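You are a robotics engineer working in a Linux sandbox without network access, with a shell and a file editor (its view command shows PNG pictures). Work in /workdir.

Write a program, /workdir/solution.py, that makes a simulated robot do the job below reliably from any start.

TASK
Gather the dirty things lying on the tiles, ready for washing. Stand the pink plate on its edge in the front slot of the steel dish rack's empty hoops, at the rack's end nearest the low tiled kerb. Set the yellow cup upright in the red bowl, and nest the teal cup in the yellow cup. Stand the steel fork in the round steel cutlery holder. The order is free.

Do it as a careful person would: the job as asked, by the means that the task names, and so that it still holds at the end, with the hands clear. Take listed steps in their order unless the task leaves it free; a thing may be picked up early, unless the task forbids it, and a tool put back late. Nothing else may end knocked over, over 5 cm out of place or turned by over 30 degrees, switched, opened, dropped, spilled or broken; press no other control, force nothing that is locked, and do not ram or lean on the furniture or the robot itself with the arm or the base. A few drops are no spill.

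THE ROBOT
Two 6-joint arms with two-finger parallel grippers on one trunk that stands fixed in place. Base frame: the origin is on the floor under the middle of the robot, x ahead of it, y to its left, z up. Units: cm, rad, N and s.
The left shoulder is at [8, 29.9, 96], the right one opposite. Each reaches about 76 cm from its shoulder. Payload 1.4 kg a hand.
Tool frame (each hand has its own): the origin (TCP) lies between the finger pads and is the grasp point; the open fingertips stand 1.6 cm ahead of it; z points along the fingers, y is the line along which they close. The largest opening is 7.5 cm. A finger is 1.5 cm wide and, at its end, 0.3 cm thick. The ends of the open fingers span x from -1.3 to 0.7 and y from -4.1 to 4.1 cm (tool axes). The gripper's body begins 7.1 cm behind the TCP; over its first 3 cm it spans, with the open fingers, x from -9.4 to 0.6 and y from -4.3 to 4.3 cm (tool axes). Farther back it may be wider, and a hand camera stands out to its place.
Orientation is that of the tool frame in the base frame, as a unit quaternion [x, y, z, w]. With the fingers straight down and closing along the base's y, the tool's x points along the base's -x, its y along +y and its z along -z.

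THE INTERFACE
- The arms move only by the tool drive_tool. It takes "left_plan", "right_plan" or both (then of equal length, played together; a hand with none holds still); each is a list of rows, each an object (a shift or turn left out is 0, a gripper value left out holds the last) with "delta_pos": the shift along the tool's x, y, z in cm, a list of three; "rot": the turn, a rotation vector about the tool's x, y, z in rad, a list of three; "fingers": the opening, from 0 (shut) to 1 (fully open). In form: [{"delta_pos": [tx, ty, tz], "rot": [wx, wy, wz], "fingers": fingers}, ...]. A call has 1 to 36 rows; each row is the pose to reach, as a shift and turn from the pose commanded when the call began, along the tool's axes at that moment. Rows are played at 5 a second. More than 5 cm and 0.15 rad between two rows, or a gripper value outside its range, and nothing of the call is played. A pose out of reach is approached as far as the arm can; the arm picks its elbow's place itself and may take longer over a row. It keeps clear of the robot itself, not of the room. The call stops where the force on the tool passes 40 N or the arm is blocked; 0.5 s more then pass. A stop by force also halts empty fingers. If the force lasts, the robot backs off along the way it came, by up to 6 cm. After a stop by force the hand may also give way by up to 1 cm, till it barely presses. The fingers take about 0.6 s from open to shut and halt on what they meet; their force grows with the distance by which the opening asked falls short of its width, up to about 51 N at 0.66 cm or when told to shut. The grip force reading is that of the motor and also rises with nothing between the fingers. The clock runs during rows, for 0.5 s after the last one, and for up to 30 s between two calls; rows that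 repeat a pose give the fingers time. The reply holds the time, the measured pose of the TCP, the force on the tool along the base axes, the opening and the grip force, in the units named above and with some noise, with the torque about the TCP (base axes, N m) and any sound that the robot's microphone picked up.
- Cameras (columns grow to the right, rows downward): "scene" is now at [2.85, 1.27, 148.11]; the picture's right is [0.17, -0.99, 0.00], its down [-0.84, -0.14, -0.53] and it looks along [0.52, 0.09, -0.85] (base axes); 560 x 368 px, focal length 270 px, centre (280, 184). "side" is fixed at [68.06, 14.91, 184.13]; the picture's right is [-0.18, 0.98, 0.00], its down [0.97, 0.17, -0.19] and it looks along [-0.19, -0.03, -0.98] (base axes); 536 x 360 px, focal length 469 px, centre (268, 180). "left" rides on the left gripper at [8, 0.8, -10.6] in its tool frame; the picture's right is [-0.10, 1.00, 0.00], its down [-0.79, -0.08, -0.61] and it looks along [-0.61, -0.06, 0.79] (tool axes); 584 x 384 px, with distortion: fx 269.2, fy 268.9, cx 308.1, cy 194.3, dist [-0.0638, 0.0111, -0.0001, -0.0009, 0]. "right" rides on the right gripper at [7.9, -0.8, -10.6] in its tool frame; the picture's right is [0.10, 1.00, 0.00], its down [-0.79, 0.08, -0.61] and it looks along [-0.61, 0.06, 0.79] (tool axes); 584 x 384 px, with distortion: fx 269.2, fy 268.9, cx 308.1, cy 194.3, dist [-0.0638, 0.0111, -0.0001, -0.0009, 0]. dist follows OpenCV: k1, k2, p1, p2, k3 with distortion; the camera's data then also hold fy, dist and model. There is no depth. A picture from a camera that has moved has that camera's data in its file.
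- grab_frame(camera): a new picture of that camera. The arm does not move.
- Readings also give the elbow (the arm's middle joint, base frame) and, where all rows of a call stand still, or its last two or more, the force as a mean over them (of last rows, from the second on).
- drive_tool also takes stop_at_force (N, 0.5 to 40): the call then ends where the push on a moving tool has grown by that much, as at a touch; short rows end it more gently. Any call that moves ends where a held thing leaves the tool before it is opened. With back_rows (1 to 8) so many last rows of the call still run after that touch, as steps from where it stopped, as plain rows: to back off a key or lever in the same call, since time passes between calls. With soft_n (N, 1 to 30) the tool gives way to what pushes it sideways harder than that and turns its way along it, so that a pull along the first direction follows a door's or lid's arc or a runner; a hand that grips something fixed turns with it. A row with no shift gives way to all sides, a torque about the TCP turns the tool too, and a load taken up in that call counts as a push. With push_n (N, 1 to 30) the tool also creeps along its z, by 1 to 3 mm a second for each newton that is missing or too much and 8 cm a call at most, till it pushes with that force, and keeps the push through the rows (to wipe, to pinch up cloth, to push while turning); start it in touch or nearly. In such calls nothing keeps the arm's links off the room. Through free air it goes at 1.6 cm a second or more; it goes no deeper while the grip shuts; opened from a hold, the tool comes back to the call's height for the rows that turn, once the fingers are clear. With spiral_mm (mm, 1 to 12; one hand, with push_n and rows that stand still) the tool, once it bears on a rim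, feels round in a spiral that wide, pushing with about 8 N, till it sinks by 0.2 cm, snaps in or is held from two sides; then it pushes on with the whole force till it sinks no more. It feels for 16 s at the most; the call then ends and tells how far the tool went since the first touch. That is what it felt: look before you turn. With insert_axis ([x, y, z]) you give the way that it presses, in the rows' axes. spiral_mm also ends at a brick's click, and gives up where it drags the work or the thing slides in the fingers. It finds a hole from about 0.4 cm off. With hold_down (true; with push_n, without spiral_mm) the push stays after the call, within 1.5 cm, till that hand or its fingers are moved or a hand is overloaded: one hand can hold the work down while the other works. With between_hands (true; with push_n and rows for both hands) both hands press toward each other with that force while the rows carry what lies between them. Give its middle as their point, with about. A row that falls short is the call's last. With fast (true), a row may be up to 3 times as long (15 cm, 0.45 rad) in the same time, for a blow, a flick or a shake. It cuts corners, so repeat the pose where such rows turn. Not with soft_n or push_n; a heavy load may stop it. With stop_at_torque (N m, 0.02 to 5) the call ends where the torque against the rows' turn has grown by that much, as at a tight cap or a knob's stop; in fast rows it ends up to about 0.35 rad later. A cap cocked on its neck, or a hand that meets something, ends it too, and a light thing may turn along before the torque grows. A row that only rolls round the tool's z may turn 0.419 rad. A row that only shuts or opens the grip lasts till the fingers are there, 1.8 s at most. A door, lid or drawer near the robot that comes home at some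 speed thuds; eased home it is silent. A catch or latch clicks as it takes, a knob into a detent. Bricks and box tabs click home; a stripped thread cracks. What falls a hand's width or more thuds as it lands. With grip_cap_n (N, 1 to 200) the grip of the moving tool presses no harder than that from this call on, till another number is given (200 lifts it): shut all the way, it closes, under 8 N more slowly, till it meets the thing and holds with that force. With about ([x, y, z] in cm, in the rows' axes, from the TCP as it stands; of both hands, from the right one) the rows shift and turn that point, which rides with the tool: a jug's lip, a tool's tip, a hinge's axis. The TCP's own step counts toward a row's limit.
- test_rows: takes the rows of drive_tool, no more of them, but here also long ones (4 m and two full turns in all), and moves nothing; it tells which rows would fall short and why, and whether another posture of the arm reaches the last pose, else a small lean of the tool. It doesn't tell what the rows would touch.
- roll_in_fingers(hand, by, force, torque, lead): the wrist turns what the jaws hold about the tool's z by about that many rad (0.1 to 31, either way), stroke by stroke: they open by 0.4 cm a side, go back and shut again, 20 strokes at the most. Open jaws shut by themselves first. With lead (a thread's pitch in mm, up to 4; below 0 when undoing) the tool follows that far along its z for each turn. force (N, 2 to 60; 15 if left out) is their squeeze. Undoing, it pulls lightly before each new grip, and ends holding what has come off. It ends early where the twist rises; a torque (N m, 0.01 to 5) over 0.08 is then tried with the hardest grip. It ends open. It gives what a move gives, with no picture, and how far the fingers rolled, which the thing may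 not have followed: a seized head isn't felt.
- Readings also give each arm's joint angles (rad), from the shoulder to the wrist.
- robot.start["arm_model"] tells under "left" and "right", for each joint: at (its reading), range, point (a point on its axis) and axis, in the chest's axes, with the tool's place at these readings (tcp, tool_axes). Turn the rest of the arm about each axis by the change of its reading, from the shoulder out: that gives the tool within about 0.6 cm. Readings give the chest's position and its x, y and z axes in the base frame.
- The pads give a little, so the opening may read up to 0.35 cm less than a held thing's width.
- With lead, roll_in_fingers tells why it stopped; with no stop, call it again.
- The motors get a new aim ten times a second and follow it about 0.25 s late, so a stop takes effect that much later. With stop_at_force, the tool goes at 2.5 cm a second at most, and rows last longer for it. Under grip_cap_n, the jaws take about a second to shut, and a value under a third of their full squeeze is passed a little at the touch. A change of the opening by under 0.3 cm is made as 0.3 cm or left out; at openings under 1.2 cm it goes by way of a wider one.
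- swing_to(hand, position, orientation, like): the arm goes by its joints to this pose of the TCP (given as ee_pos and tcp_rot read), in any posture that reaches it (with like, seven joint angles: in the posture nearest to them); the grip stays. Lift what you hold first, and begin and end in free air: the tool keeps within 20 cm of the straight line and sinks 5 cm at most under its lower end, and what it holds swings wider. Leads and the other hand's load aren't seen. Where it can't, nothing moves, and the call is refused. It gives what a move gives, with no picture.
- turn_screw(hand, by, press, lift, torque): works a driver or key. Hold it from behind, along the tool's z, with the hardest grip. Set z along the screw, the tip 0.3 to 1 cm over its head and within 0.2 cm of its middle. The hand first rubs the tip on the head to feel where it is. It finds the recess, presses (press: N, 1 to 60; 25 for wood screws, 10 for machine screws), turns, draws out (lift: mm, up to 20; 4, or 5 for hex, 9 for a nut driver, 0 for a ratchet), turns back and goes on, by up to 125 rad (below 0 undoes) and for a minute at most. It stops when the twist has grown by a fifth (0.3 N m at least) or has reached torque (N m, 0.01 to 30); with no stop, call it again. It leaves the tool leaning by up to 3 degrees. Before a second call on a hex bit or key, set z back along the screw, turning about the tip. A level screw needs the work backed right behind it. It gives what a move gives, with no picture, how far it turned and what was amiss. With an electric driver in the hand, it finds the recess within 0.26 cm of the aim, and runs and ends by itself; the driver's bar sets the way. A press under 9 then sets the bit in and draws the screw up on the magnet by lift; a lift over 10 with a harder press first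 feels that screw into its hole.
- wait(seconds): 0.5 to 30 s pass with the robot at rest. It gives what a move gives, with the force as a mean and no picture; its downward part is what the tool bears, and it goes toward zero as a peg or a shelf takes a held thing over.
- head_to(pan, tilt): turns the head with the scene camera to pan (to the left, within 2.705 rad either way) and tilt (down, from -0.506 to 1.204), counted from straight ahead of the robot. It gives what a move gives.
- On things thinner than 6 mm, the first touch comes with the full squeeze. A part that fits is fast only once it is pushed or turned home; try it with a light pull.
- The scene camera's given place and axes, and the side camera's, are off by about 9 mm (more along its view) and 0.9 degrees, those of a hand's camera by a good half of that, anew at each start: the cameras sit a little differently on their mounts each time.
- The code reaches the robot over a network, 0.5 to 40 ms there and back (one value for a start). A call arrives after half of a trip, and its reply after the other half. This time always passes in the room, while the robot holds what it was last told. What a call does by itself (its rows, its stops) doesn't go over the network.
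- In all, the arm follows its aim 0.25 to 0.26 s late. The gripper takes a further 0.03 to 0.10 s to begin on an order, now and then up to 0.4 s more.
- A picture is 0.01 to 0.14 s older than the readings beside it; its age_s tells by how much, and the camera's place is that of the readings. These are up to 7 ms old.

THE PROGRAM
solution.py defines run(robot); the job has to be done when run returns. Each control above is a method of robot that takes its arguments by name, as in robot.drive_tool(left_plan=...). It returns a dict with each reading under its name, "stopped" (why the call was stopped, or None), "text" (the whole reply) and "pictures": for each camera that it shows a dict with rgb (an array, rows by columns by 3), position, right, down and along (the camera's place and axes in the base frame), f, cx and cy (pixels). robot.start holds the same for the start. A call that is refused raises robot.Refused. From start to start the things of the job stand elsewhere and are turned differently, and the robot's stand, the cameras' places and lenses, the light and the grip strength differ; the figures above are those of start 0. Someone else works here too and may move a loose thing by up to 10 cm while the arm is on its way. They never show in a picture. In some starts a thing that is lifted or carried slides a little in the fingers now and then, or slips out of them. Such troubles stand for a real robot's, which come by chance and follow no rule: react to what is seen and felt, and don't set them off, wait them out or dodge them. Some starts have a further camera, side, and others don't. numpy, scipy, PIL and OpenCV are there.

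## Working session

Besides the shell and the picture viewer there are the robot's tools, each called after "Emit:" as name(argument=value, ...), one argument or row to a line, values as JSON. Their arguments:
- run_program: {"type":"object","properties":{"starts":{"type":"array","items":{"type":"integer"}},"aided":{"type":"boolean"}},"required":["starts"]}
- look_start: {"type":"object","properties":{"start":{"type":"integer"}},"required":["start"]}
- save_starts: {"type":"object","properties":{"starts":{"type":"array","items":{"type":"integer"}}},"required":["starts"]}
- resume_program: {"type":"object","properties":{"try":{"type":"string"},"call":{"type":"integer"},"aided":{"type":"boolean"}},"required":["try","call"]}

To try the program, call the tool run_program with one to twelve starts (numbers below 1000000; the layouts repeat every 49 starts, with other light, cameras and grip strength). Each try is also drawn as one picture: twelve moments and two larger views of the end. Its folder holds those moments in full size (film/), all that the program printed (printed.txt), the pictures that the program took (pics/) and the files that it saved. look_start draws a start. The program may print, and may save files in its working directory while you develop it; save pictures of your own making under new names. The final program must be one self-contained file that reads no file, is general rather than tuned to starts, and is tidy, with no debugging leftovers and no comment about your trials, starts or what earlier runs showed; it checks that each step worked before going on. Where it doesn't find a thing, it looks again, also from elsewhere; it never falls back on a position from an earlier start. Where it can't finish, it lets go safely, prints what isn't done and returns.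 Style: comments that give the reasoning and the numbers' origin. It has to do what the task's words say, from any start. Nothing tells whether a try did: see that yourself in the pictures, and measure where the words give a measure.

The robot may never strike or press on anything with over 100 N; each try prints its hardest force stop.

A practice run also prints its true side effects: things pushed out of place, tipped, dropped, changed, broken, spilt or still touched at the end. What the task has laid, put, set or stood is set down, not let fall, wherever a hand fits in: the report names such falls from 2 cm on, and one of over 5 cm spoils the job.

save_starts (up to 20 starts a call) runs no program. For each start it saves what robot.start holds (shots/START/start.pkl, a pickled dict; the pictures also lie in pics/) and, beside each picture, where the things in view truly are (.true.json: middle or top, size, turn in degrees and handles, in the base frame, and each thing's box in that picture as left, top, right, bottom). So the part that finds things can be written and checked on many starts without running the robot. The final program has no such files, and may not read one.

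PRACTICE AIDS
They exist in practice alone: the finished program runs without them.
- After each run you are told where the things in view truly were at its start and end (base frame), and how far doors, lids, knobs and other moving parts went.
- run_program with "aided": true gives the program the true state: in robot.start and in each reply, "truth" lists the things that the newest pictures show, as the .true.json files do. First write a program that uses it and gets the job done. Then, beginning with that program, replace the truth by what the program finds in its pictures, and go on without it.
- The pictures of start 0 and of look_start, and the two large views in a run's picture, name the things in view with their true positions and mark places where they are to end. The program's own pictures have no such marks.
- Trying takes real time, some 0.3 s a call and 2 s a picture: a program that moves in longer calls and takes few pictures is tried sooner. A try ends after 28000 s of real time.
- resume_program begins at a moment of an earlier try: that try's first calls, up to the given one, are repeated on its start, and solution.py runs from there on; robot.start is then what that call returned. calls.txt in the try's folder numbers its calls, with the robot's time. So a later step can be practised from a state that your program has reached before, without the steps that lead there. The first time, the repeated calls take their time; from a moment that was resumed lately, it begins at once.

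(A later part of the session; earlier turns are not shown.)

```bash
cd /workdir && cat src/p1_geometry.py src/p2_room.py
```

```text
"""Gathers the dirty things: the cups into the bowl, the plate into the rack, the fork into the holder.

The tile joints and the rack's hoops fix a frame of the room, and every picture is registered
against the joints. That also corrects the arms, whose readings are some degrees off. Dishes are
found by colour and outline, steel things by their shape. For each step, the grips of both arms are
ranked by how far they stay from obstacles and from the joints' ends; a thing that lies too
awkwardly for any of them is first brought to a better spot. After each step everything is looked
for afresh, which checks the step and takes care of what was moved or has slipped.
"""
import copy
import itertools
import math

import cv2
import numpy as np
from scipy.ndimage import gaussian_filter1d, map_coordinates
from scipy.optimize import least_squares
from scipy.sparse.csgraph import dijkstra
from scipy.spatial.transform import Rotation


class Trouble(Exception):
    """A step did not work out; the message says what was seen or felt."""


# --------------------------------------------------------------------------------------------
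# Geometry. Poses are 4 x 4 matrices, lengths are in cm.
# --------------------------------------------------------------------------------------------
DEG = math.pi / 180
UP = np.array([0.0, 0.0, 1.0])


def unit(v):
    return np.asarray(v, float) / np.linalg.norm(v)


def shift(x=0.0, y=0.0, z=0.0):
    pose = np.eye(4)
    pose[:3, 3] = x, y, z
    return pose


def turn(axis, angle):
    """Turn about x (0), y (1) or z (2)."""
    pose = np.eye(4)
    a, b = (axis + 1) % 3, (axis + 2) % 3
    pose[a, a] = pose[b, b] = math.cos(angle)
    pose[b, a] = math.sin(angle)
    pose[a, b] = -pose[b, a]
    return pose


def twist(six):
    """The pose made of a shift and a rotation vector."""
    pose = shift(*six[:3])
    pose[:3, :3] = cv2.Rodrigues(np.array(six[3:], float))[0]
    return pose


def untwist(pose):
    return np.r_[pose[:3, 3], Rotation.from_matrix(pose[:3, :3]).as_rotvec()]


def inverse(pose):
    back = np.eye(4)
    back[:3, :3] = pose[:3, :3].T
    back[:3, 3] = -pose[:3, :3].T @ pose[:3, 3]
    return back


def carry(pose, points):
    return np.asarray(points, float) @ pose[:3, :3].T + pose[:3, 3]


def apart(a, b):
    """Distance and angle between two poses."""
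    cosine = (np.sum(a[:3, :3] * b[:3, :3]) - 1) / 2
    return np.linalg.norm(a[:3, 3] - b[:3, 3]), math.acos(min(1.0, max(-1.0, cosine)))


def nudge(pose, pivot, six):
    """A pose shifted and turned along the room's axes, about a point in its own frame."""
    middle = carry(pose, pivot)
    return shift(*middle) @ twist(six) @ shift(*-middle) @ pose


def between(a, b, count):
    """Evenly spaced poses after a, up to b."""
    step = untwist(inverse(a) @ b)
    return [a @ twist(step * (k + 1) / count) for k in range(count)]


def circle(radius, z=0.0, count=48):
    angles = np.arange(count) * 2 * math.pi / count
    return np.column_stack([radius * np.cos(angles), radius * np.sin(angles), np.full(count, z)])


def jacobian(function, x, step=1e-4):
    at_x = function(x)
    return np.column_stack([(function(x + step * e) - at_x) / step for e in np.eye(len(x))])


# --------------------------------------------------------------------------------------------
# Arm kinematics, in closed form from the axes in robot.start["arm_model"]: a turning base,
# three parallel joints, a sideways joint and a roll. The left arm counts three joints the
# other way round.
# --------------------------------------------------------------------------------------------
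UPPER_ARM, FOREARM, WRIST_LINK, FOREARM_KINK = 26.4, 25.225, 7.4, 0.2405
WRIST_IN_TOOL = np.array([-4.4, 0.0, -16.63])
JOINT_LOW = np.array([-2.583, -1.536, 0.035, -1.536, 0.035, -2.059])
JOINT_HIGH = np.array([3.019, 2.059, 3.054, 1.536, 3.107, 2.059])
FINGERS_DOWN = np.diag([-1.0, 1.0, -1.0, 1.0])
FULL_GAP = 7.5


def links(side, q):
    """Poses of upper arm, forearm, wrist link and tool in the base frame; side is 1 for left."""
    upper = shift(6, 30 * side, 96) @ turn(2, -side * q[0]) @ shift(2) @ turn(1, q[1])
    fore = upper @ shift(z=UPPER_ARM) @ turn(1, q[2])
    wrist = (fore @ turn(1, -FOREARM_KINK) @ shift(z=FOREARM)
             @ turn(1, q[3] + FOREARM_KINK - math.pi) @ shift(z=-WRIST_LINK))
    tool = (wrist @ turn(0, side * (q[4] - math.pi / 2)) @ turn(2, side * q[5])
            @ FINGERS_DOWN @ shift(*-WRIST_IN_TOOL))
    return upper, fore, wrist, tool


def forward(side, q):
    return links(side, q)[3]


def backward(side, tool):
    """Joint angles for a tool pose, elbow up, or None if it is too far away."""
    x, y, z = carry(tool, WRIST_IN_TOOL) - (6, 30 * side, 96)
    yaw = math.atan2(y, x)
    local = turn(2, -yaw) @ tool @ FINGERS_DOWN
    pitch = math.atan2(local[0, 2], local[2, 2])
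    sideways = math.asin(min(1.0, max(-1.0, -local[1, 2])))
    roll = math.atan2(local[1, 0], local[1, 1])
    out = math.hypot(x, y) - 2 + WRIST_LINK * math.sin(pitch)
    up = z + WRIST_LINK * math.cos(pitch)
    cosine = (out ** 2 + up ** 2 - UPPER_ARM ** 2 - FOREARM ** 2) / (2 * UPPER_ARM * FOREARM)
    if abs(cosine) > 1:
        return None
    bend = math.acos(cosine)
    lift = math.atan2(out, up) - math.atan2(FOREARM * math.sin(bend), UPPER_ARM + FOREARM * cosine)
    elbow = bend + FOREARM_KINK
    return np.array([-side * yaw, lift, elbow, pitch + math.pi - lift - elbow,
                     math.pi / 2 + side * sideways, side * roll])


def slack(q):
    """How far (rad) a posture stays from the joints' ends and from a fully stretched elbow."""
    if q is None:
        return -1.0
    return min((q - JOINT_LOW).min(), (JOINT_HIGH - q).min(), (q[2] - FOREARM_KINK) / 2)


# --------------------------------------------------------------------------------------------
# Pictures
# --------------------------------------------------------------------------------------------
class View:
    """A picture together with its camera's pose."""

    def __init__(self, picture):
        self.rgb = picture["rgb"]
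        u, _, v = np.linalg.svd(np.column_stack([picture[k] for k in ("right", "down", "along")]))
        self.pose = shift(*picture["position"])
        self.pose[:3, :3] = u @ v
        self.focal = np.array([picture["f"], picture.get("fy", picture["f"])], float)
        self.centre = np.array([picture["cx"], picture["cy"]], float)
        self.distortion = np.array(picture.get("dist", [0] * 5), float)
        # Logarithmic grey makes contrasts the same under any exposure.
        self.grey = np.log(cv2.cvtColor(self.rgb, cv2.COLOR_RGB2GRAY).astype(np.float32) + 12)
        self.hsv = cv2.split(cv2.cvtColor(self.rgb.astype(np.float32), cv2.COLOR_RGB2HSV))

    def at(self, pose):
        other = copy.copy(self)
        other.pose = pose
        return other

    def project(self, points):
        """Pixels of points; those behind or far beside the camera land outside the picture."""
        local = (np.asarray(points, float) - self.pose[:3, 3]) @ self.pose[:3, :3]
        depth = np.maximum(local[..., 2], 1e-3)
        x, y = local[..., 0] / depth, local[..., 1] / depth
        k1, k2, p1, p2, k3 = self.distortion
        r2 = np.minimum(x * x + y * y, 2.5)
        gain = 1 + r2 * (k1 + r2 * (k2 + r2 * k3))
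        bent = np.stack([x * gain + 2 * p1 * x * y + p2 * (r2 + 2 * x * x),
                         y * gain + 2 * p2 * x * y + p1 * (r2 + 2 * y * y)], -1)
        return np.where(local[..., 2:] > 1, bent * self.focal + self.centre, -999.0)

    def rays(self, pixels):
        (fx, fy), (cx, cy) = self.focal, self.centre
        lens = np.array([[fx, 0, cx], [0, fy, cy], [0, 0, 1]])
        flat = cv2.undistortPoints(np.array(pixels, float).reshape(-1, 1, 2), lens, self.distortion)
        return np.column_stack([flat[:, 0], np.ones(len(flat))]) @ self.pose[:3, :3].T

    def on_level(self, pixels, z):
        rays, eye = self.rays(pixels), self.pose[:3, 3]
        return eye + rays * ((z - eye[2]) / rays[:, 2:])

    def sample(self, image, points):
        """Values of a float image where the points appear, NaN outside it."""
        return lookup(image, self.project(points))


def grid(xs, ys, z):
    return np.stack([*np.meshgrid(xs, ys, indexing="ij"), np.full((len(xs), len(ys)), z)], -1)


def lookup(image, pixels):
    flat = pixels.reshape(-1, 2).astype(np.float32)
    padded = np.resize(flat, (-(-len(flat) // 1024), 1024, 2))   # remap wants a modest 2-D map
    values = cv2.remap(image, padded, None, cv2.INTER_LINEAR, borderValue=(np.nan,) * 4)
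    return values.reshape(-1, *image.shape[2:])[:len(flat)].reshape(pixels.shape[:-1] + image.shape[2:])


# --------------------------------------------------------------------------------------------
# The washing place. The room frame has its origin on the floor under the plate's slot, x into
# the rack, y toward the kerb and z up. The fixtures' shapes are given in this frame; where the
# frame lies is found in the pictures. Sizes are triangulated from camera views.
# --------------------------------------------------------------------------------------------
TILES = 75.0                                   # height of the counter
COUNTER_EDGE = -58.0
# Tile joints as (axis they are constant in, that coordinate, from, to).
TILE_JOINTS = [(0, -43.3, -58, 21), (0, -23.3, -58, 21), (1, 4.65, -56, -9),
               (1, -15.35, -56, -9), (1, -35.35, -56, -9), (1, -55.35, -56, -9)]
RAIL_TOP = 88.6                                # the rails that carry the hoops and the plate
HOOP_X = [-2.9, 3.0, 8.4, 13.3, 19.0, 24.4]    # the slot lies between the first two
HOOP_HALF_WIDTH, HOOP_RISE = 8.4, 5.8
FAR_HOOPS = (2.1, -52.0, 0.0)                  # the same hoops again, at the rack's other end


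def hoop(x, angles):
    return np.column_stack([np.full(len(angles), x), HOOP_HALF_WIDTH * np.sin(angles),
                            RAIL_TOP + HOOP_RISE * np.cos(angles)])


def joint_marks(view, reach):
    """Finds the dark tile joints within reach (cm) of where the view expects them.

    Returns the marks' rays in the camera's frame, their axes and their true coordinates.
    """
    across = np.arange(-reach - 0.7, reach + 0.71, 0.1)
    along = np.linspace(-1.4, 1.4, 9)
    marks = []
    for axis, place, first, last in TILE_JOINTS:
        stations = np.arange(first, last, 2.5)
        points = np.full((len(stations), len(along), len(across), 3), TILES)
        points[..., axis] = place + across
        points[..., 1 - axis] = (stations[:, None] + along)[..., None]
        grey = view.sample(view.grey, points)
        depth = np.nan_to_num(np.minimum(grey[..., :-14], grey[..., 14:]) - grey[..., 7:-7], nan=-1)
        # The tiles' dots are dark too, but only a joint is dark all along a station.
        depth = gaussian_filter1d(np.sort(depth, 1)[:, 2:6].mean(1), 1.0, axis=1)
        for profile, station in zip(depth, stations):
            k = profile.argmax()
            if profile[k] > 0.09 and 0 < k < len(profile) - 1:
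                weight = np.clip(profile - 0.4 * profile[k], 0, None)
                weight[np.abs(np.arange(len(profile)) - k) > 4] = 0
                point = np.full(3, TILES)
                point[axis], point[1 - axis] = place + np.average(across[7:-7], weights=weight), station
                marks.append((*point, axis, place))
    marks = np.reshape(marks, (-1, 5))
    return carry(inverse(view.pose), marks[:, :3]), marks[:, 3].astype(int), marks[:, 4]


def register(view, prior, guess=np.zeros(6)):
    """Corrects a camera pose of known uncertainty until the tile joints fit.

    Returns the correction (a twist in the camera's frame), its covariance and how many marks
    agree within a millimetre, counted for the direction of joints that has fewer.
    """
    x, stiffness = np.array(guess, float), np.linalg.inv(prior)
    for reach, scales in ((3.0, (1.0, 0.4)), (1.2, (0.3, 0.12)), (0.6, (0.07,))):
        rays, axes, places = joint_marks(view.at(view.pose @ twist(x)), reach)
        if len(rays) < 8:
            return np.zeros(6), prior, 0

        def misses(x):
            pose = view.pose @ twist(x)
            d = rays @ pose[:3, :3].T
            return pose[axes, 3] + d[np.arange(len(d)), axes] * (TILES - pose[2, 3]) / d[:, 2] - places

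        for scale in np.repeat(scales, 5):     # ever less weight for marks that do not fit
            miss, slope = misses(x), jacobian(misses, x)
            weighted = slope.T / (1 + (miss / scale) ** 2) ** 2 / 0.1 ** 2
            information = weighted @ slope + stiffness
            x = x - np.linalg.solve(information, weighted @ miss + stiffness @ x)
    return x, np.linalg.inv(information), np.bincount(axes[np.abs(misses(x)) < 0.1], minlength=2).min()


def tile_matches(view):
    """Poses of the base in the room frame at which the tile joints fit a view in the base frame."""
    steps = np.arange(-75, 75, 0.25)
    middle = shift(50)                         # the middle of the arms' working space
    plan = np.nan_to_num(view.sample(view.grey, carry(middle, grid(steps, steps, TILES))))
    pattern = np.zeros((2, 121, 121), np.float32)            # 1 cm a cell, origin in the middle
    for axis, place, first, last in TILE_JOINTS:
        pattern[axis, 60 + round(place), 60 + first:60 + last] = 1
    found = []
    for degrees in np.arange(-80, 81, 1.5):    # the robot faces the counter, more or less
        spin = cv2.getRotationMatrix2D((len(steps) / 2,) * 2, -degrees, 1)
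        turned, score = cv2.warpAffine(plan, spin, plan.shape), 0
        for axis, image in enumerate((turned, turned.T)):
            smooth = cv2.blur(image, (13, 1))
            before, behind = np.roll(smooth, 3, 0), np.roll(smooth, -3, 0)
            depth = np.minimum(before, behind) - smooth - np.abs(before - behind) / 2
            lines = cv2.dilate(np.clip(depth - 0.04, 0, 0.12), np.ones((7, 1)))[::4, ::4]
            match = cv2.filter2D(lines, -1, pattern[axis], borderType=cv2.BORDER_CONSTANT)
            score = score + (match.T if axis else match)
        for i, j in np.argwhere(score == cv2.dilate(score, np.ones((9, 9)))):
            found.append((score[i, j], degrees, steps[4 * i], steps[4 * j]))
    return [inverse(middle @ turn(2, degrees * DEG) @ shift(x, y))
            for _, degrees, x, y in sorted(found, reverse=True)[:30]]


def rack_match(view, slop):
    """How well bright wires show where the empty hoops should be, give or take slop (cm)."""
    wires = np.vstack([hoop(x, np.linspace(-0.9, 0.9, 11)) for x in HOOP_X])
    wires = np.vstack([wires, wires + FAR_HOOPS])
    tries = np.array(list(itertools.product(np.arange(-slop, slop + 0.01, 0.4), [-slop, 0, slop], [0])))
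    points = wires + tries[:, None]
    wire, before, behind = (view.sample(view.grey, points + (dx, 0, 0)) for dx in (0, -2, 2))
    return np.clip(np.nan_to_num(wire - np.maximum(before, behind)), -0.1, 0.4).mean(1).max()


def scene_prior(pose):
    """Uncertainty of the scene camera's pose: its mount (0.9 cm, 0.9 degrees) and the stand."""
    def with_stand(x):
        return untwist(inverse(pose) @ shift(x[0], x[1]) @ turn(2, x[2]) @ pose)

    slope = jacobian(with_stand, np.zeros(3)) * (3.0, 3.0, 3 * DEG)
    return slope @ slope.T + np.diag([0.9] * 3 + [0.9 * DEG] * 3) ** 2


def locate_room(view):
    """Returns the scene camera's pose in the room frame and how well the rack matched.

    The tile joints repeat, so several frames fit them; the hoops pick the right one.
    """
    candidates = [view.at(base @ view.pose) for base in tile_matches(view)]
    best = (None, 0.0)
    for placed in sorted(candidates, key=lambda c: -rack_match(c, 2.0))[:8]:
        x, _, agreeing = register(placed, scene_prior(placed.pose))
        match = rack_match(placed.at(placed.pose @ twist(x)), 0.8) * min(1, agreeing / 18)
        if match > best[1]:
            best = (placed.pose @ twist(x), match)
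    return best


# --------------------------------------------------------------------------------------------
# The fingers as the hand camera sees them
# --------------------------------------------------------------------------------------------
# Corners of a finger's outline in the tool frame, y counted outward from the pad.
FINGER_OUTLINE = np.array([[0.42, 3.23, -6.9], [0.37, 0.9, -1.0], [0.42, 0.37, 1.68],
                           [0.31, 0.11, 1.70], [-0.87, 0.05, 1.42], [-4.83, 0.29, -2.82]])


def fit_hand_camera(view, gap):
    """The camera's true pose in the tool frame, from the outline of the open fingers.

    The mount is off by about 5 mm, too much for a thin fork. The view is in the tool frame.
    """
    pieces = list(zip(FINGER_OUTLINE, FINGER_OUTLINE[1:], (10, 10, 2, 4, 12)))
    points = np.vstack([a + np.outer((np.arange(n) + 0.5) / n, b - a) for a, b, n in pieces])
    ways = np.vstack([np.tile(unit(b - a), (n, 1)) for a, b, n in pieces])
    half, mirror = len(points), np.array([1, -1, 1])
    points = points + (0, gap / 2, 0)
    points, ways = np.vstack([points, points * mirror]), np.vstack([ways, -ways * mirror])
    bright = cv2.GaussianBlur(np.log(view.rgb.astype(np.float32).max(2) + 12), (0, 0), 0.8)

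    def value(pixels):
        return map_coordinates(bright, [pixels[..., 1], pixels[..., 0]], order=1, mode="nearest")

    def seen(x, points=points):
        return view.at(view.pose @ twist(x)).project(points)

    def outward(x):
        way = seen(x, points + 0.01 * ways) - seen(x)
        return np.column_stack([-way[:, 1], way[:, 0]]) / np.linalg.norm(way, axis=1)[:, None]

    # First slide each dark outline over the picture, then settle on the edges themselves.
    x = np.zeros(6)
    pixels, normals = seen(x), outward(x)
    slides = np.array(list(itertools.product(range(-36, 37), repeat=2)), float)
    for finger in (slice(0, half), slice(half, None)):
        slid = pixels[finger] + slides[:, None]
        contrast = value(slid + 3 * normals[finger]) - value(slid - 3 * normals[finger])
        pixels[finger] = slid[np.clip(contrast, -0.3, 0.5).mean(1).argmax()]
    x[:3] = least_squares(lambda t: (seen(np.r_[t, 0, 0, 0]) - pixels).ravel(), x[:3]).x
    steps = np.arange(-4, 4.1, 0.25)[:, None, None]
    for _ in range(3):
        normals = outward(x)
        near = seen(x) + steps * normals
        rise = np.exp(value(near + 0.7 * normals)) - np.exp(value(near - 0.7 * normals))
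        edges = near[rise.argmax(0), np.arange(len(points))]
        clear = value(edges + 2.5 * normals) - value(edges - 2.5 * normals) > 0.3
        x = least_squares(lambda x: np.r_[((seen(x) - edges) * normals).sum(1) * clear,
                                          x[:3] / 0.5, x[3:] / 0.006], x, loss="soft_l1").x
    return view.pose @ twist(x)
```

```bash
cd /workdir && cat src/p3_things.py src/p3b_steel.py src/p4_space.py
```

```text
# --------------------------------------------------------------------------------------------
# The loose things. A thing's frame has its origin in the middle of its underside, z up.
# --------------------------------------------------------------------------------------------
class Thing:
    """Points on its outside, spheres that fill it, and its pose in the room if that is known."""

    def __init__(self, name, points, spheres=None):
        self.name, self.points, self.spheres = name, points, spheres
        self.pose = None


class Round(Thing):
    """A round thing, given by rings (radius, height) and, if it has one, by its colour."""

    def __init__(self, name, rings, hues=None, saturation=None, spheres=None):
        super().__init__(name, np.vstack([circle(radius, z) for radius, z in rings]), spheres)
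        self.hues, self.saturation = hues, saturation
        self.radius, self.height = np.max(rings, 0)
        self.middle = np.array([0, 0, self.height / 2])

    def coloured(self, view):
        """Its colour's pixels. The limit is half its usual saturation, so edges come out true."""
        hue, saturation, value = view.hsv
        mask = (((hue - self.hues[0]) % 360 < self.hues[1] - self.hues[0])
                & (saturation > self.saturation) & (value > 35)).astype(np.uint8)
        return cv2.morphologyEx(mask, cv2.MORPH_OPEN, cv2.getStructuringElement(cv2.MORPH_CROSS, (3, 3)))


def convex_mask(view, points):
    mask = np.zeros(view.grey.shape, np.uint8)
    pixels = view.project(points)
    pixels = pixels[pixels[:, 0] != -999]
    if len(pixels) > 2:
        cv2.fillConvexPoly(mask, cv2.convexHull(np.round(pixels).astype(np.int32)), 1)
    return mask


def hand_mask(view, tool, gap):
    """The pixels of a hand picture that the fingers and their slide take up."""
    finger = np.vstack([FINGER_OUTLINE, (0.5, 0, -7), (-9, 0, -7)]) + (0, gap / 2, 0)
    slide = np.array(list(itertools.product((-9.4, 0.7), (-5, 5), (-6.9, -9))))
    parts = [convex_mask(view, carry(tool, part)) for part in (finger, finger * (1, -1, 1), slide)]
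    return cv2.dilate(np.max(parts, 0), np.ones((5, 5))) > 0


# How far a pose may be off (shift and turn): on a level surface, or free in the air.
SLIDING = np.array([3.0, 3.0, 0, 0, 0, 0.5])
LOOSE = np.array([2.0, 2.0, 2.0, 0.4, 0.4, 0.4])


def outline(view, thing, pose, count=90):
    """Evenly spaced points on a thing's outline, in its frame, and 1 cm outward there in pixels."""
    pixels = view.project(carry(pose, thing.points))
    ahead = np.flatnonzero(pixels[:, 0] != -999)
    if len(ahead) < 12:
        return None
    corners = thing.points[ahead[cv2.convexHull(pixels[ahead].astype(np.float32), returnPoints=False)[:, 0]]]
    corners = np.vstack([corners, corners[:1]])
    run = np.r_[0, np.cumsum(np.linalg.norm(np.diff(corners, axis=0), axis=1))]
    points = np.column_stack([np.interp(np.arange(count) * run[-1] / count, run, c) for c in corners.T])
    pixels = view.project(carry(pose, points))
    way = np.roll(pixels, -1, 0) - np.roll(pixels, 1, 0) + 1e-9
    scale = view.focal[0] / np.maximum(carry(inverse(view.pose) @ pose, points)[:, 2], 1)
    return points, way[:, ::-1] * (1, -1) * (scale / np.linalg.norm(way, axis=1))[:, None]


def colour_edges(colour, pixels, outward, reach):
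    """How far (cm) outside each pixel the colour ends, NaN if not within reach; and where it goes on."""
    steps = np.linspace(-reach, reach, 41)
    across = lookup(colour, pixels + steps[:, None, None] * outward) - 0.5
    falling = (across[:-1] > 0) & (across[1:] <= 0)
    last, each = 39 - falling[::-1].argmax(0), np.arange(len(pixels))
    inner, outer = across[last, each], across[last + 1, each]
    drop = np.where(falling.any(0), inner - outer, np.nan)
    return steps[last] + inner / drop * reach / 20, across[-1] > 0


def fit_outline(views, thing, pose, spread):
    """Moves a pose until the thing's outline lies on the edge of its colour in all views.

    Stretches that are hidden, or that touch something of the same colour, drop out.
    Returns the pose and the share of the outline that fits, summed over the views.
    """
    colours = [cv2.GaussianBlur(thing.coloured(view).astype(np.float32), (0, 0), 0.7) for view in views]
    x = np.zeros(6)

    def seen(view, points, x):
        return view.project(carry(nudge(pose, thing.middle, x * spread), points))

    for reach in (3.0, 3.0, 2.0, 2.0, 1.2, 1.2, 0.7, 0.7, 0.7):
        information, pull, share = np.eye(6), -x, 0.0
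        for view, colour in zip(views, colours):
            found = outline(view, thing, nudge(pose, thing.middle, x * spread))
            if found is None:
                continue
            points, outward = found
            scale = np.linalg.norm(outward, axis=1)
            miss, beyond = colour_edges(colour, seen(view, points, x), outward, reach)
            share += np.mean(np.abs(miss) < 0.12 + 1 / scale) - 0.5 * beyond.mean()
            # An edge inside the outline may be that of something in front, so it counts for less.
            weight = np.nan_to_num(1 / (1 + (miss / (np.where(miss < 0, 0.25, 0.5) * reach)) ** 2) ** 2)
            slope = jacobian(lambda x: (seen(view, points, x) * outward).sum(1) / scale ** 2, x)
            weighted = slope.T * weight / 0.3 ** 2
            information, pull = information + weighted @ slope, pull + weighted @ np.nan_to_num(miss)
        x = x + np.linalg.solve(information, pull)
    return nudge(pose, thing.middle, x * spread), share


def on_counter(point):
    """The stretch of counter in front of the rack, where the job's things can be."""
    return COUNTER_EDGE - 3 < point[0] < -9 and -52 < point[1] < 36


def colour_spots(views, thing, height=None):
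    """Places over the tiles where a patch of the thing's colour shows, the largest first."""
    patches = []
    for view in views:
        _, _, stats, middles = cv2.connectedComponentsWithStats(thing.coloured(view))
        for area, middle in zip(stats[1:, cv2.CC_STAT_AREA], middles[1:]):
            spot = view.on_level(middle, TILES + (height or 0.6 * thing.height))[0]
            size = area * (np.linalg.norm(spot - view.pose[:3, 3]) / view.focal[0]) ** 2
            if size > 3 and on_counter(spot):
                patches.append((size, *spot[:2]))
    spots = []
    for _, *spot in sorted(patches, reverse=True):
        if all(math.dist(spot, other) > 4 for other in spots):
            spots.append(spot)
    return spots[:3]


def best_fit(views, thing, poses, spread):
    return max((fit_outline(views, thing, pose, spread) for pose in poses),
               key=lambda fit: fit[1], default=(None, 0.0))


def tumbled(views, thing):
    """Poses to start from for a thing that may have fallen any way round, also onto something."""
    ways = [(0, 0), (180, 0)] + [(tilt, yaw) for tilt in (40, 85) for yaw in range(0, 360, 45)]
    return [shift(*spot, TILES + height) @ turn(2, yaw * DEG) @ turn(1, tilt * DEG) @ shift(*-thing.middle)
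            for height in (3.5, 8) for spot in colour_spots(views, thing, height)[:2] for tilt, yaw in ways]


def on_tiles(thing, spot, yaw, tilt):
    """A round thing that touches the tiles, its middle over the spot and its axis tilted toward yaw."""
    turned = turn(2, yaw) @ turn(1, tilt) @ shift(*-thing.middle)
    return shift(*spot, TILES - carry(turned, thing.points)[:, 2].min()) @ turned


def settled(thing, pose):
    """The pose nearest to this one in which the thing stands, lies or stands upside down on the tiles."""
    tilt = min((0, LYING, math.pi), key=lambda tilt: abs(math.cos(tilt) - pose[2, 2]))
    return on_tiles(thing, carry(pose, thing.middle)[:2], math.atan2(pose[1, 2], pose[0, 2]), tilt)


LYING = 80 * DEG                               # a lying cup's taper raises its axis by 10 degrees
CUP_RINGS = [(2.45, 0), (2.8, 1), (3.2, 3), (3.45, 5), (3.72, 8.05)]
BOWL_RINGS = [(3.7, 0), (5.2, 1), (6.0, 2), (6.7, 4), (7.9, 6.5)]
PLATE_RINGS = [(5.5, 0), (10.8, 3.3), (10.75, 3.45)]
HOLDER_RINGS = [(4.9, 0), (4.9, 6), (4.9, 9), (5.0, 11.5)]
CUP_SPHERES = np.array([(0, 0, 2.4, 2.9), (0, 0, 5.3, 3.7)])
PLATE_SPHERES = np.array([(*point, 1.5) for point in circle(9.3, 2.7, 16)]
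                         + [(*point, 2.0) for point in circle(5.3, 1.7, 8)])


# --------------------------------------------------------------------------------------------
# Steel has no colour of its own, so the holder and the fork are found by their shapes.
# --------------------------------------------------------------------------------------------
HOLDER_RIM, HOLDER_TOP, HOLDER_FLOOR = 4.85, 86.5, 75.4


def search_holder(view, dishes):
    """Finds the holder by its rim, a thin bright ring; returns its pose and a score up to 1.

    Only the edges' directions count, not their strength, so dim light does no harm.
    """
    cell = 0.2
    xs, ys = np.arange(COUNTER_EDGE - 3, -11, cell), np.arange(-57, 30, cell)
    points = grid(xs, ys, HOLDER_TOP)
    grey = np.where(np.max([dish.coloured(view) for dish in dishes], 0), np.nan, view.grey)
    plan, sight = view.sample(grey, points), view.pose[:3, 3] - points
    plan[sight[..., 2] < 0.5 * np.linalg.norm(sight, axis=-1)] = np.nan      # too flat a view
    slope = np.nan_to_num(np.stack(np.gradient(cv2.GaussianBlur(plan, (5, 5), 0.8), cell), -1))
    strength = np.linalg.norm(slope, axis=-1) + 1e-6

    def moved(image, offset):
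        move = np.array([[1, 0, -offset[1] / cell], [0, 1, -offset[0] / cell]])
        return cv2.warpAffine(image, move, image.shape[::-1])

    radii = HOLDER_RIM * np.array([0.96, 1, 1.04])           # from close by, a small error in height shows
    scores = np.zeros((len(radii), *plan.shape))
    for way in circle(1, count=32)[:, :2]:
        rising = (slope @ way / strength) ** 15 * strength / (strength + 0.2)
        for score, radius in zip(scores, radii):
            score += 2 * moved(rising, way * (radius - 0.25))
            score -= np.minimum(moved(rising, way * (radius + 0.25)), 0)
    _, i, j = np.unravel_index(scores.argmax(), scores.shape)
    return shift(xs[i], ys[j], TILES), scores.max() / (3 * 32)


# The fork's frame: origin on the tiles under its middle, x toward the tines.
FORK_X = (-9.7, -8.5, -5.0, -1.0, 1.0, 2.0, 3.0, 4.0, 5.0, 6.0, 7.5, 9.7)
FORK_HEIGHT = (0.35, 0.2, 0.5, 1.0, 1.15, 1.0, 0.75, 0.45, 0.2, 0.25, 0.6, 2.0)
FORK_WIDTH = (0.9, 1.0, 0.92, 0.55, 0.46, 0.95, 1.85, 2.45, 2.5, 2.42, 2.36, 2.22)


def fork_points(x, across=0.0):
    """Points at x along the fork; across runs from -1 to 1 between its edges."""
    x, across = np.broadcast_arrays(x, across)
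    y = across * np.interp(x, FORK_X, FORK_WIDTH) / 2
    return np.stack([x, y, np.interp(x, FORK_X, FORK_HEIGHT)], -1)


FORK_POINTS = fork_points(np.linspace(-9.7, 9.7, 40)[:, None], (-1, 1)).reshape(-1, 3)
FORK_SPHERES = np.array([(*point, 1.2) for point in fork_points(np.linspace(-8.7, 8.7, 9))])


def resting(roll):
    """The fork rolled about its length, and pitched so that its middle lies as low as it can."""
    poses = [turn(1, pitch * DEG) @ turn(0, roll) for pitch in np.arange(-8, 8, 0.25)]
    poses = [shift(z=0.2 - carry(pose, FORK_POINTS)[:, 2].min()) @ pose for pose in poses]
    return min(poses, key=lambda pose: pose[2, 3])


FORK_RESTS = [resting(roll * DEG) for roll in (0, 180, 99, -99)]     # face up, face down, on edge
FORK_ODDS = (1, 0.93, 0.88, 0.88)              # weights for their scores: face up is by far the likeliest
FORK_CLUE = 0.25                               # stains that are no fork score up to 0.22


def level(pose):
    """The frame on the tiles under a fork, turned as it is."""
    return shift(*pose[:2, 3], TILES) @ turn(2, math.atan2(pose[1, 0], pose[0, 0]))


def way_up(pose):
    """The one of its rests that a fork at this pose is nearest to."""
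    return max(FORK_RESTS, key=lambda rest: rest[2, :3] @ pose[2, :3])


def slides(xs, ys, yaws):
    return np.array([shift(x, y) @ turn(2, yaw) for x, y, yaw in itertools.product(xs, ys, yaws)])


def rust(view):
    """How much each pixel looks like the brown stain on the tines, from 0 to 1."""
    red, green, blue = np.log(view.rgb.astype(np.float32) + 12).transpose(2, 0, 1)
    warm, yellow = red - green, green - blue
    grey = np.hypot(warm, yellow) < 0.2        # the camera's colour cast shows on grey things
    warm, yellow = warm - np.median(warm[grey]), yellow - np.median(yellow[grey])
    return np.clip((warm + yellow / 2 - 0.08) / 0.25, 0, 1) * (yellow > -0.03) * (yellow < 1.5 * warm + 0.05)


def fork_track(view, poses, stations):
    """Pixels of the fork's spine at these x, the steps from there to its edge, and 1 cm outward."""
    points = np.stack([fork_points(stations), fork_points(stations, 1), fork_points(stations + 0.3)])
    points = np.einsum("pij,ksj->kpsi", poses[:, :3, :3], points) + poses[:, None, :3, 3]
    spine, edge, ahead = view.project(points)
    normal = (ahead - spine)[..., ::-1] * (1, -1)
    normal *= np.where(((edge - spine) * normal).sum(-1, keepdims=True) < 0, -1, 1)
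    scale = view.focal[0] / np.linalg.norm(points[0] - view.pose[:3, 3], axis=-1, keepdims=True)
    return spine, edge - spine, normal * scale / (np.linalg.norm(normal, axis=-1, keepdims=True) + 1e-9)


def tine_score(view, stain, poses):
    """How much more stain there is on the tines of a fork at each pose than around them, up to 1."""
    spine, edge, outward = fork_track(view, poses, np.array([3.0, 5.0, 5.8, 6.6, 7.4, 8.2, 9.0, 10.7]))
    inside = np.nan_to_num([lookup(stain, spine + k * edge) for k in np.linspace(-0.8, 0.8, 6)]).mean(0)
    beside = np.nan_to_num([lookup(stain, spine + k * (edge + 0.5 * outward)) for k in (-1, 1)]).mean(0)
    return inside[:, 1:-1].mean(1) - 0.6 * beside[:, 1:-1].mean(1) - 0.4 * inside[:, [0, -1]].mean(1)


def handle_score(view, poses):
    """How clearly the handle shows at each pose, up to 1.

    It mirrors its surroundings, so piece by piece each edge is a step up or down. A piece has to
    be longer than the tiles' dots, and a dark one must not be a tile joint or the counter's edge.
    """
    spine, edge, outward = fork_track(view, poses, np.arange(-9.3, 3.5, 0.4))
    steps = np.nan_to_num([lookup(view.grey, spine + k * 0.4 * edge)
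                           - lookup(view.grey, spine + k * (edge + 0.35 * outward)) for k in (-1, 1)])
    steps = np.stack([steps[..., :-2], steps[..., 1:-1], steps[..., 2:]])
    behind = view.on_level(spine[:, 1:-1], TILES).reshape(*steps.shape[2:], 3)
    off_lines = np.min([np.abs(behind[..., axis] - place) for axis, place, _, _ in TILE_JOINTS]
                       + [behind[..., 0] - COUNTER_EDGE], 0) > 0.4
    contrast = np.maximum(np.maximum(steps.min(0), -steps.max(0) * off_lines), 0)
    return np.tanh(contrast.min(0) / 0.15).mean(1)


def best_fork(view, stain, poses):
    tines = tine_score(view, stain, poses)
    likely = np.argsort(tines)[-1500:]
    score = np.sqrt(np.maximum(tines[likely], 0)) * handle_score(view, poses[likely])
    return poses[likely[score.argmax()]], score.max()


def search_fork(view, others, rest):
    """Tries every brown patch on the tiles, but on no other thing, as the tines of a fork resting so."""
    view = copy.copy(view)
    for thing in others:
        if thing.pose is not None:
            view.grey = np.where(convex_mask(view, carry(thing.pose, thing.points * 1.08)), np.nan, view.grey)
    size = 1 + 2 * round(0.3 * view.focal[0] / (view.pose[2, 3] - TILES))      # bridges the tines' gaps
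    stain = cv2.morphologyEx(rust(view) * ~np.isnan(view.grey), cv2.MORPH_CLOSE, np.ones((size, size)))
    count, _, stats, middles = cv2.connectedComponentsWithStats((stain > 0.4).astype(np.uint8))
    five = np.arange(-2, 3)
    turns = slides([0], [0], np.arange(0, 360, 1.5) * DEG)[:, None] @ slides((-1, 0, 1), five / 4, [0])
    moves = slides(five / 5, five / 10, five / 80)
    fits, tines = [(None, 0.0)], carry(rest, fork_points(6.5))
    for k in range(1, count):
        spot = view.on_level(middles[k], TILES + tines[2])[0]
        sight = view.pose[:3, 3] - spot
        area = stats[k, cv2.CC_STAT_AREA] * sight @ sight / view.focal[0] ** 2
        # The kerb is brown too, and a flat view foreshortens the handle too much.
        if 0.5 < area < 40 and on_counter(spot + (3, 0, 0)) and spot[1] < 23 and unit(sight)[2] > 0.5:
            poses = shift(*spot) @ turns @ shift(*-tines) @ rest
            pose, score = best_fork(view, stain, poses.reshape(-1, 4, 4))
            for _ in range(3):
                pose, score = best_fork(view, stain, level(pose) @ moves @ rest)
            fits.append((pose, score))
    return max(fits, key=lambda fit: fit[1])


def new_handle(before, after, holder):
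    """Whether a thin line has newly come between two head pictures where a fork would lean in the holder."""
    change = after.grey - before.grey
    thin = cv2.morphologyEx(np.abs(change - np.median(change)), cv2.MORPH_TOPHAT, np.ones((7, 7)))
    feet = np.vstack([circle(radius, HOLDER_FLOOR, 16) for radius in (2, 4)])
    ways = circle(HOLDER_RIM - 0.3, HOLDER_TOP, 120)[:, None] - feet
    ways /= np.linalg.norm(ways, axis=-1, keepdims=True)
    lines = after.project(feet + ways * np.linspace(9, 19, 21)[:, None, None, None] + (*holder[:2, 3], 0))
    from_the_side = np.linalg.norm(lines[0] - lines[-1], axis=-1) > 12
    return np.any(from_the_side & (np.percentile(lookup(thin, lines), 35, axis=0) > 0.14))   # grain makes 0.06


def fork_edges(step):
    """Points on the fork's edges, moved along them by step: 70 on tines and ends, then the two sides."""
    slits = np.outer((1, -1), (0.17, 0.41, 0.76)).ravel()
    return np.vstack([*fork_points(np.linspace(5.3, 9.5, 10)[:, None] + step, slits),
                      fork_points(-9.9, np.linspace(-0.5, 0.5, 4) + step),
                      fork_points(5.0, np.array([-0.65, -0.5, -0.08, 0.08, 0.5, 0.65]) + step),
                      *fork_points(np.arange(-9.4, 9.6, 0.3)[:, None] + step, (-1, 1))])


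def fit_fork(view, pose, rest):
    """Lays a fork that rests so, and is within 2.5 cm of the pose, on the edges in a hand picture.

    Returns its pose and a score: 0.3 to 0.7 for the fork, about 0.2 for bare tiles.
    """
    cell, eye, edges = 0.08, view.pose[:3, 3], np.array([fork_edges(0), fork_edges(0.05)])
    points = grid(*(np.arange(-14, 14, cell) + middle for middle in pose[:2, 3]), TILES + 0.7)
    slopes = np.gradient(cv2.GaussianBlur(view.sample(view.grey, points), (5, 5), 0.8))
    # Squared as a complex number, a slope is the same whether the steel is brighter or darker.
    field = np.nan_to_num(slopes[0] + 1j * slopes[1]).T ** 2
    field = (np.dstack([field.real, field.imag]) / (np.abs(field)[..., None] + 0.04 ** 2)).astype(np.float32)

    def scores(field, places):
        poses = places @ rest
        rays = edges[:, None] @ poses[:, :3, :3].transpose(0, 2, 1) + poses[:, None, :3, 3] - eye
        at, ahead = (eye - points[0, 0] + rays * (points[0, 0, 2] - eye[2]) / rays[..., 2:])[..., :2] / cell
        ways = np.exp(2j * np.angle((ahead - at) @ (1, 1j)))
        _, aside, above = carry(inverse(poses[len(poses) // 2]), eye)
        ways[:, :70] *= above ** 2 / (aside ** 2 + above ** 2)       # from the side the tines coincide
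        return -(np.nan_to_num(lookup(field, at)) @ (1, -1j) * ways).real.mean(1)

    places = level(pose) @ slides(np.linspace(-2.2, 2.2, 5), np.linspace(-2.4, 2.4, 25), np.linspace(-0.3, 0.3, 21))
    moves = slides(np.linspace(-0.75, 0.75, 11), np.linspace(-0.1, 0.1, 5), np.linspace(-0.014, 0.014, 5))
    fits = []
    for place in places[np.argsort(scores(cv2.GaussianBlur(field, (0, 0), 1.2), places))[-4:]]:
        for _ in range(2):
            score = scores(field, place @ moves)
            place = place @ moves[score.argmax()]
        fits.append((place @ rest, score.max()))
    return max(fits, key=lambda fit: fit[1])


# --------------------------------------------------------------------------------------------
# Free space. The robot and its load are clouds of spheres (x, y, z, radius); the room is made
# of boxes and upright cylinders.
# --------------------------------------------------------------------------------------------
FIXED_BOXES = np.array([                       # x from, to; y from, to; z from, to
    (-200, 200, -200, 200, 0, TILES),          # the counter's level
    (37, 200, -200, 200, 0, 250),              # back wall
    (-200, 200, -200, -95, 0, 250),            # side wall
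    (-60, 37, -95, -77.5, 0, 104),             # ledge along it
    (-48, 37, -95, -82, 0, 135),               # what stands on the ledge
    (-45, -41, -90, -65.5, 109.5, 122),        # tap
    (-51, -41, -76, -71.5, 118, 122.5),        # its lever
    (-31, 37, 24, 33, 0, 80),                  # kerb
    (-11.5, 30, -62, 9.5, 0, RAIL_TOP + 0.3),  # rack up to its rails
    (-12, 0, -7, 13, 0, 78),                   # slab under the rack's foot
    (-21, -10, -35, -27, 0, 77.1),             # scouring sponge
    (2.4, 30, -9, 9, 0, 95),                   # hoops behind the slot
    (-3.6, -2.2, -6, 6, 0, 94.8),              # the first hoop, its top
    (-3.6, -2.2, -9, 9, 0, 92.5),              # and its flanks
    (-6, 30, -62, -9.5, 0, 104),               # dishes in the rack
    (28, 37, -64, 11, 0, 125),                 # the rack's tall back
    (-30, -14, -71, -53.5, 0, 96.5),           # handle of the wok turner, and the pot's far handle
    (-54.5, -48, -65, -55, 84, 88)], float)    # the pot's near handle
FIXED_CYLINDERS = [(-36, -63, 14.8, 88)]       # x, y, radius, top: the wash pot
# A pan's handle sticks out of the rack. A touch would upset the dishes on it, so it is made 6 mm thicker.
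PAN_HANDLE = np.linspace((-16.4, -17.2, 92.8, 2.2), (-4, -23.8, 88, 2.2), 9)
# The robot's shelf and mast in the base frame, from where test_rows says that a hand would meet them.
OWN_BOXES = np.array([(-10, 14.7, -41.7, 41.7, 80.3, 86), (-12, 7, -7, 7, 0, 160)], float)

FINGER_SPHERES = np.array([                    # y counted outward from the pad
    (-0.15, 0.15, 1.15, 0.5), (-0.7, 0.3, -0.3, 1.0), (-0.6, 0.7, -2.5, 1.1), (-3.0, 0.3, -2.5, 1.0),
    (-0.8, 1.3, -5.0, 1.5), (-3.5, 0.8, -5.0, 1.5), (-6.0, 0.3, -5.0, 1.0),
    (-1.0, 1.8, -7.5, 1.6), (-4.4, 1.5, -7.5, 1.8), (-7.8, 1.0, -7.5, 1.6)])
HAND_SPHERES = np.array(
    [(x, y, -8.8, 1.9) for x in (-7.7, -4.4, -1.1) for y in (-2.7, 0, 2.7)]        # the jaws' slide
    + [(-4.4, 0, -12.5, 3.6), (-4.4, 0, -16.6, 4.0)]                               # the motors
    + [(2.0, 0, -12.0, 1.8), (5.2, 0, -12.0, 1.8), (8.7, 0, -11.7, 2.8)])          # the camera
LINK_SPHERES = (
    np.array([(0, 0, 11, 4.5), (0, 0, 18, 5.0), (0, 0, 26, 6.5)]),                 # upper arm
    np.array([(-5, 0, 2, 6.0), (-6, 0, 9, 4.5), (-6, 0, 15, 4.2), (-6, 0, 20, 4.2), (-6, 0, 24.5, 4.5)]),
    np.array([(0, 0, 3.5, 4.0), (6, 0, 0, 4.0), (4.5, 0, 4.5, 3.5)]))              # wrist link


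def hand_spheres(gap):
    finger = FINGER_SPHERES + (0, gap / 2, 0, 0)
    return np.vstack([finger, finger * (1, -1, 1, 1), HAND_SPHERES])


def carry_spheres(pose, spheres):
    return np.column_stack([carry(pose, spheres[:, :3]), spheres[:, 3]])


def box_gaps(spheres, boxes):
    beyond = np.maximum(boxes[:, 0::2] - spheres[:, None, :3], spheres[:, None, :3] - boxes[:, 1::2])
    outside = np.linalg.norm(np.maximum(beyond, 0), axis=2) + np.minimum(beyond.max(2), 0)
    return outside - spheres[:, 3:]


def cylinder_gaps(spheres, cylinders):
    cylinders = np.asarray(cylinders, float)
    aside = np.linalg.norm(spheres[:, None, :2] - cylinders[:, :2], axis=2) - cylinders[:, 2]
    above = spheres[:, 2:3] - cylinders[:, 3]
    outside = np.hypot(np.maximum(aside, 0), np.maximum(above, 0))
    return outside + np.minimum(np.maximum(aside, above), 0) - spheres[:, 3:]


def sphere_gaps(spheres, others):
    return np.linalg.norm(spheres[:, None, :3] - others[:, :3], axis=2) - spheres[:, 3:] - others[:, 3]
```

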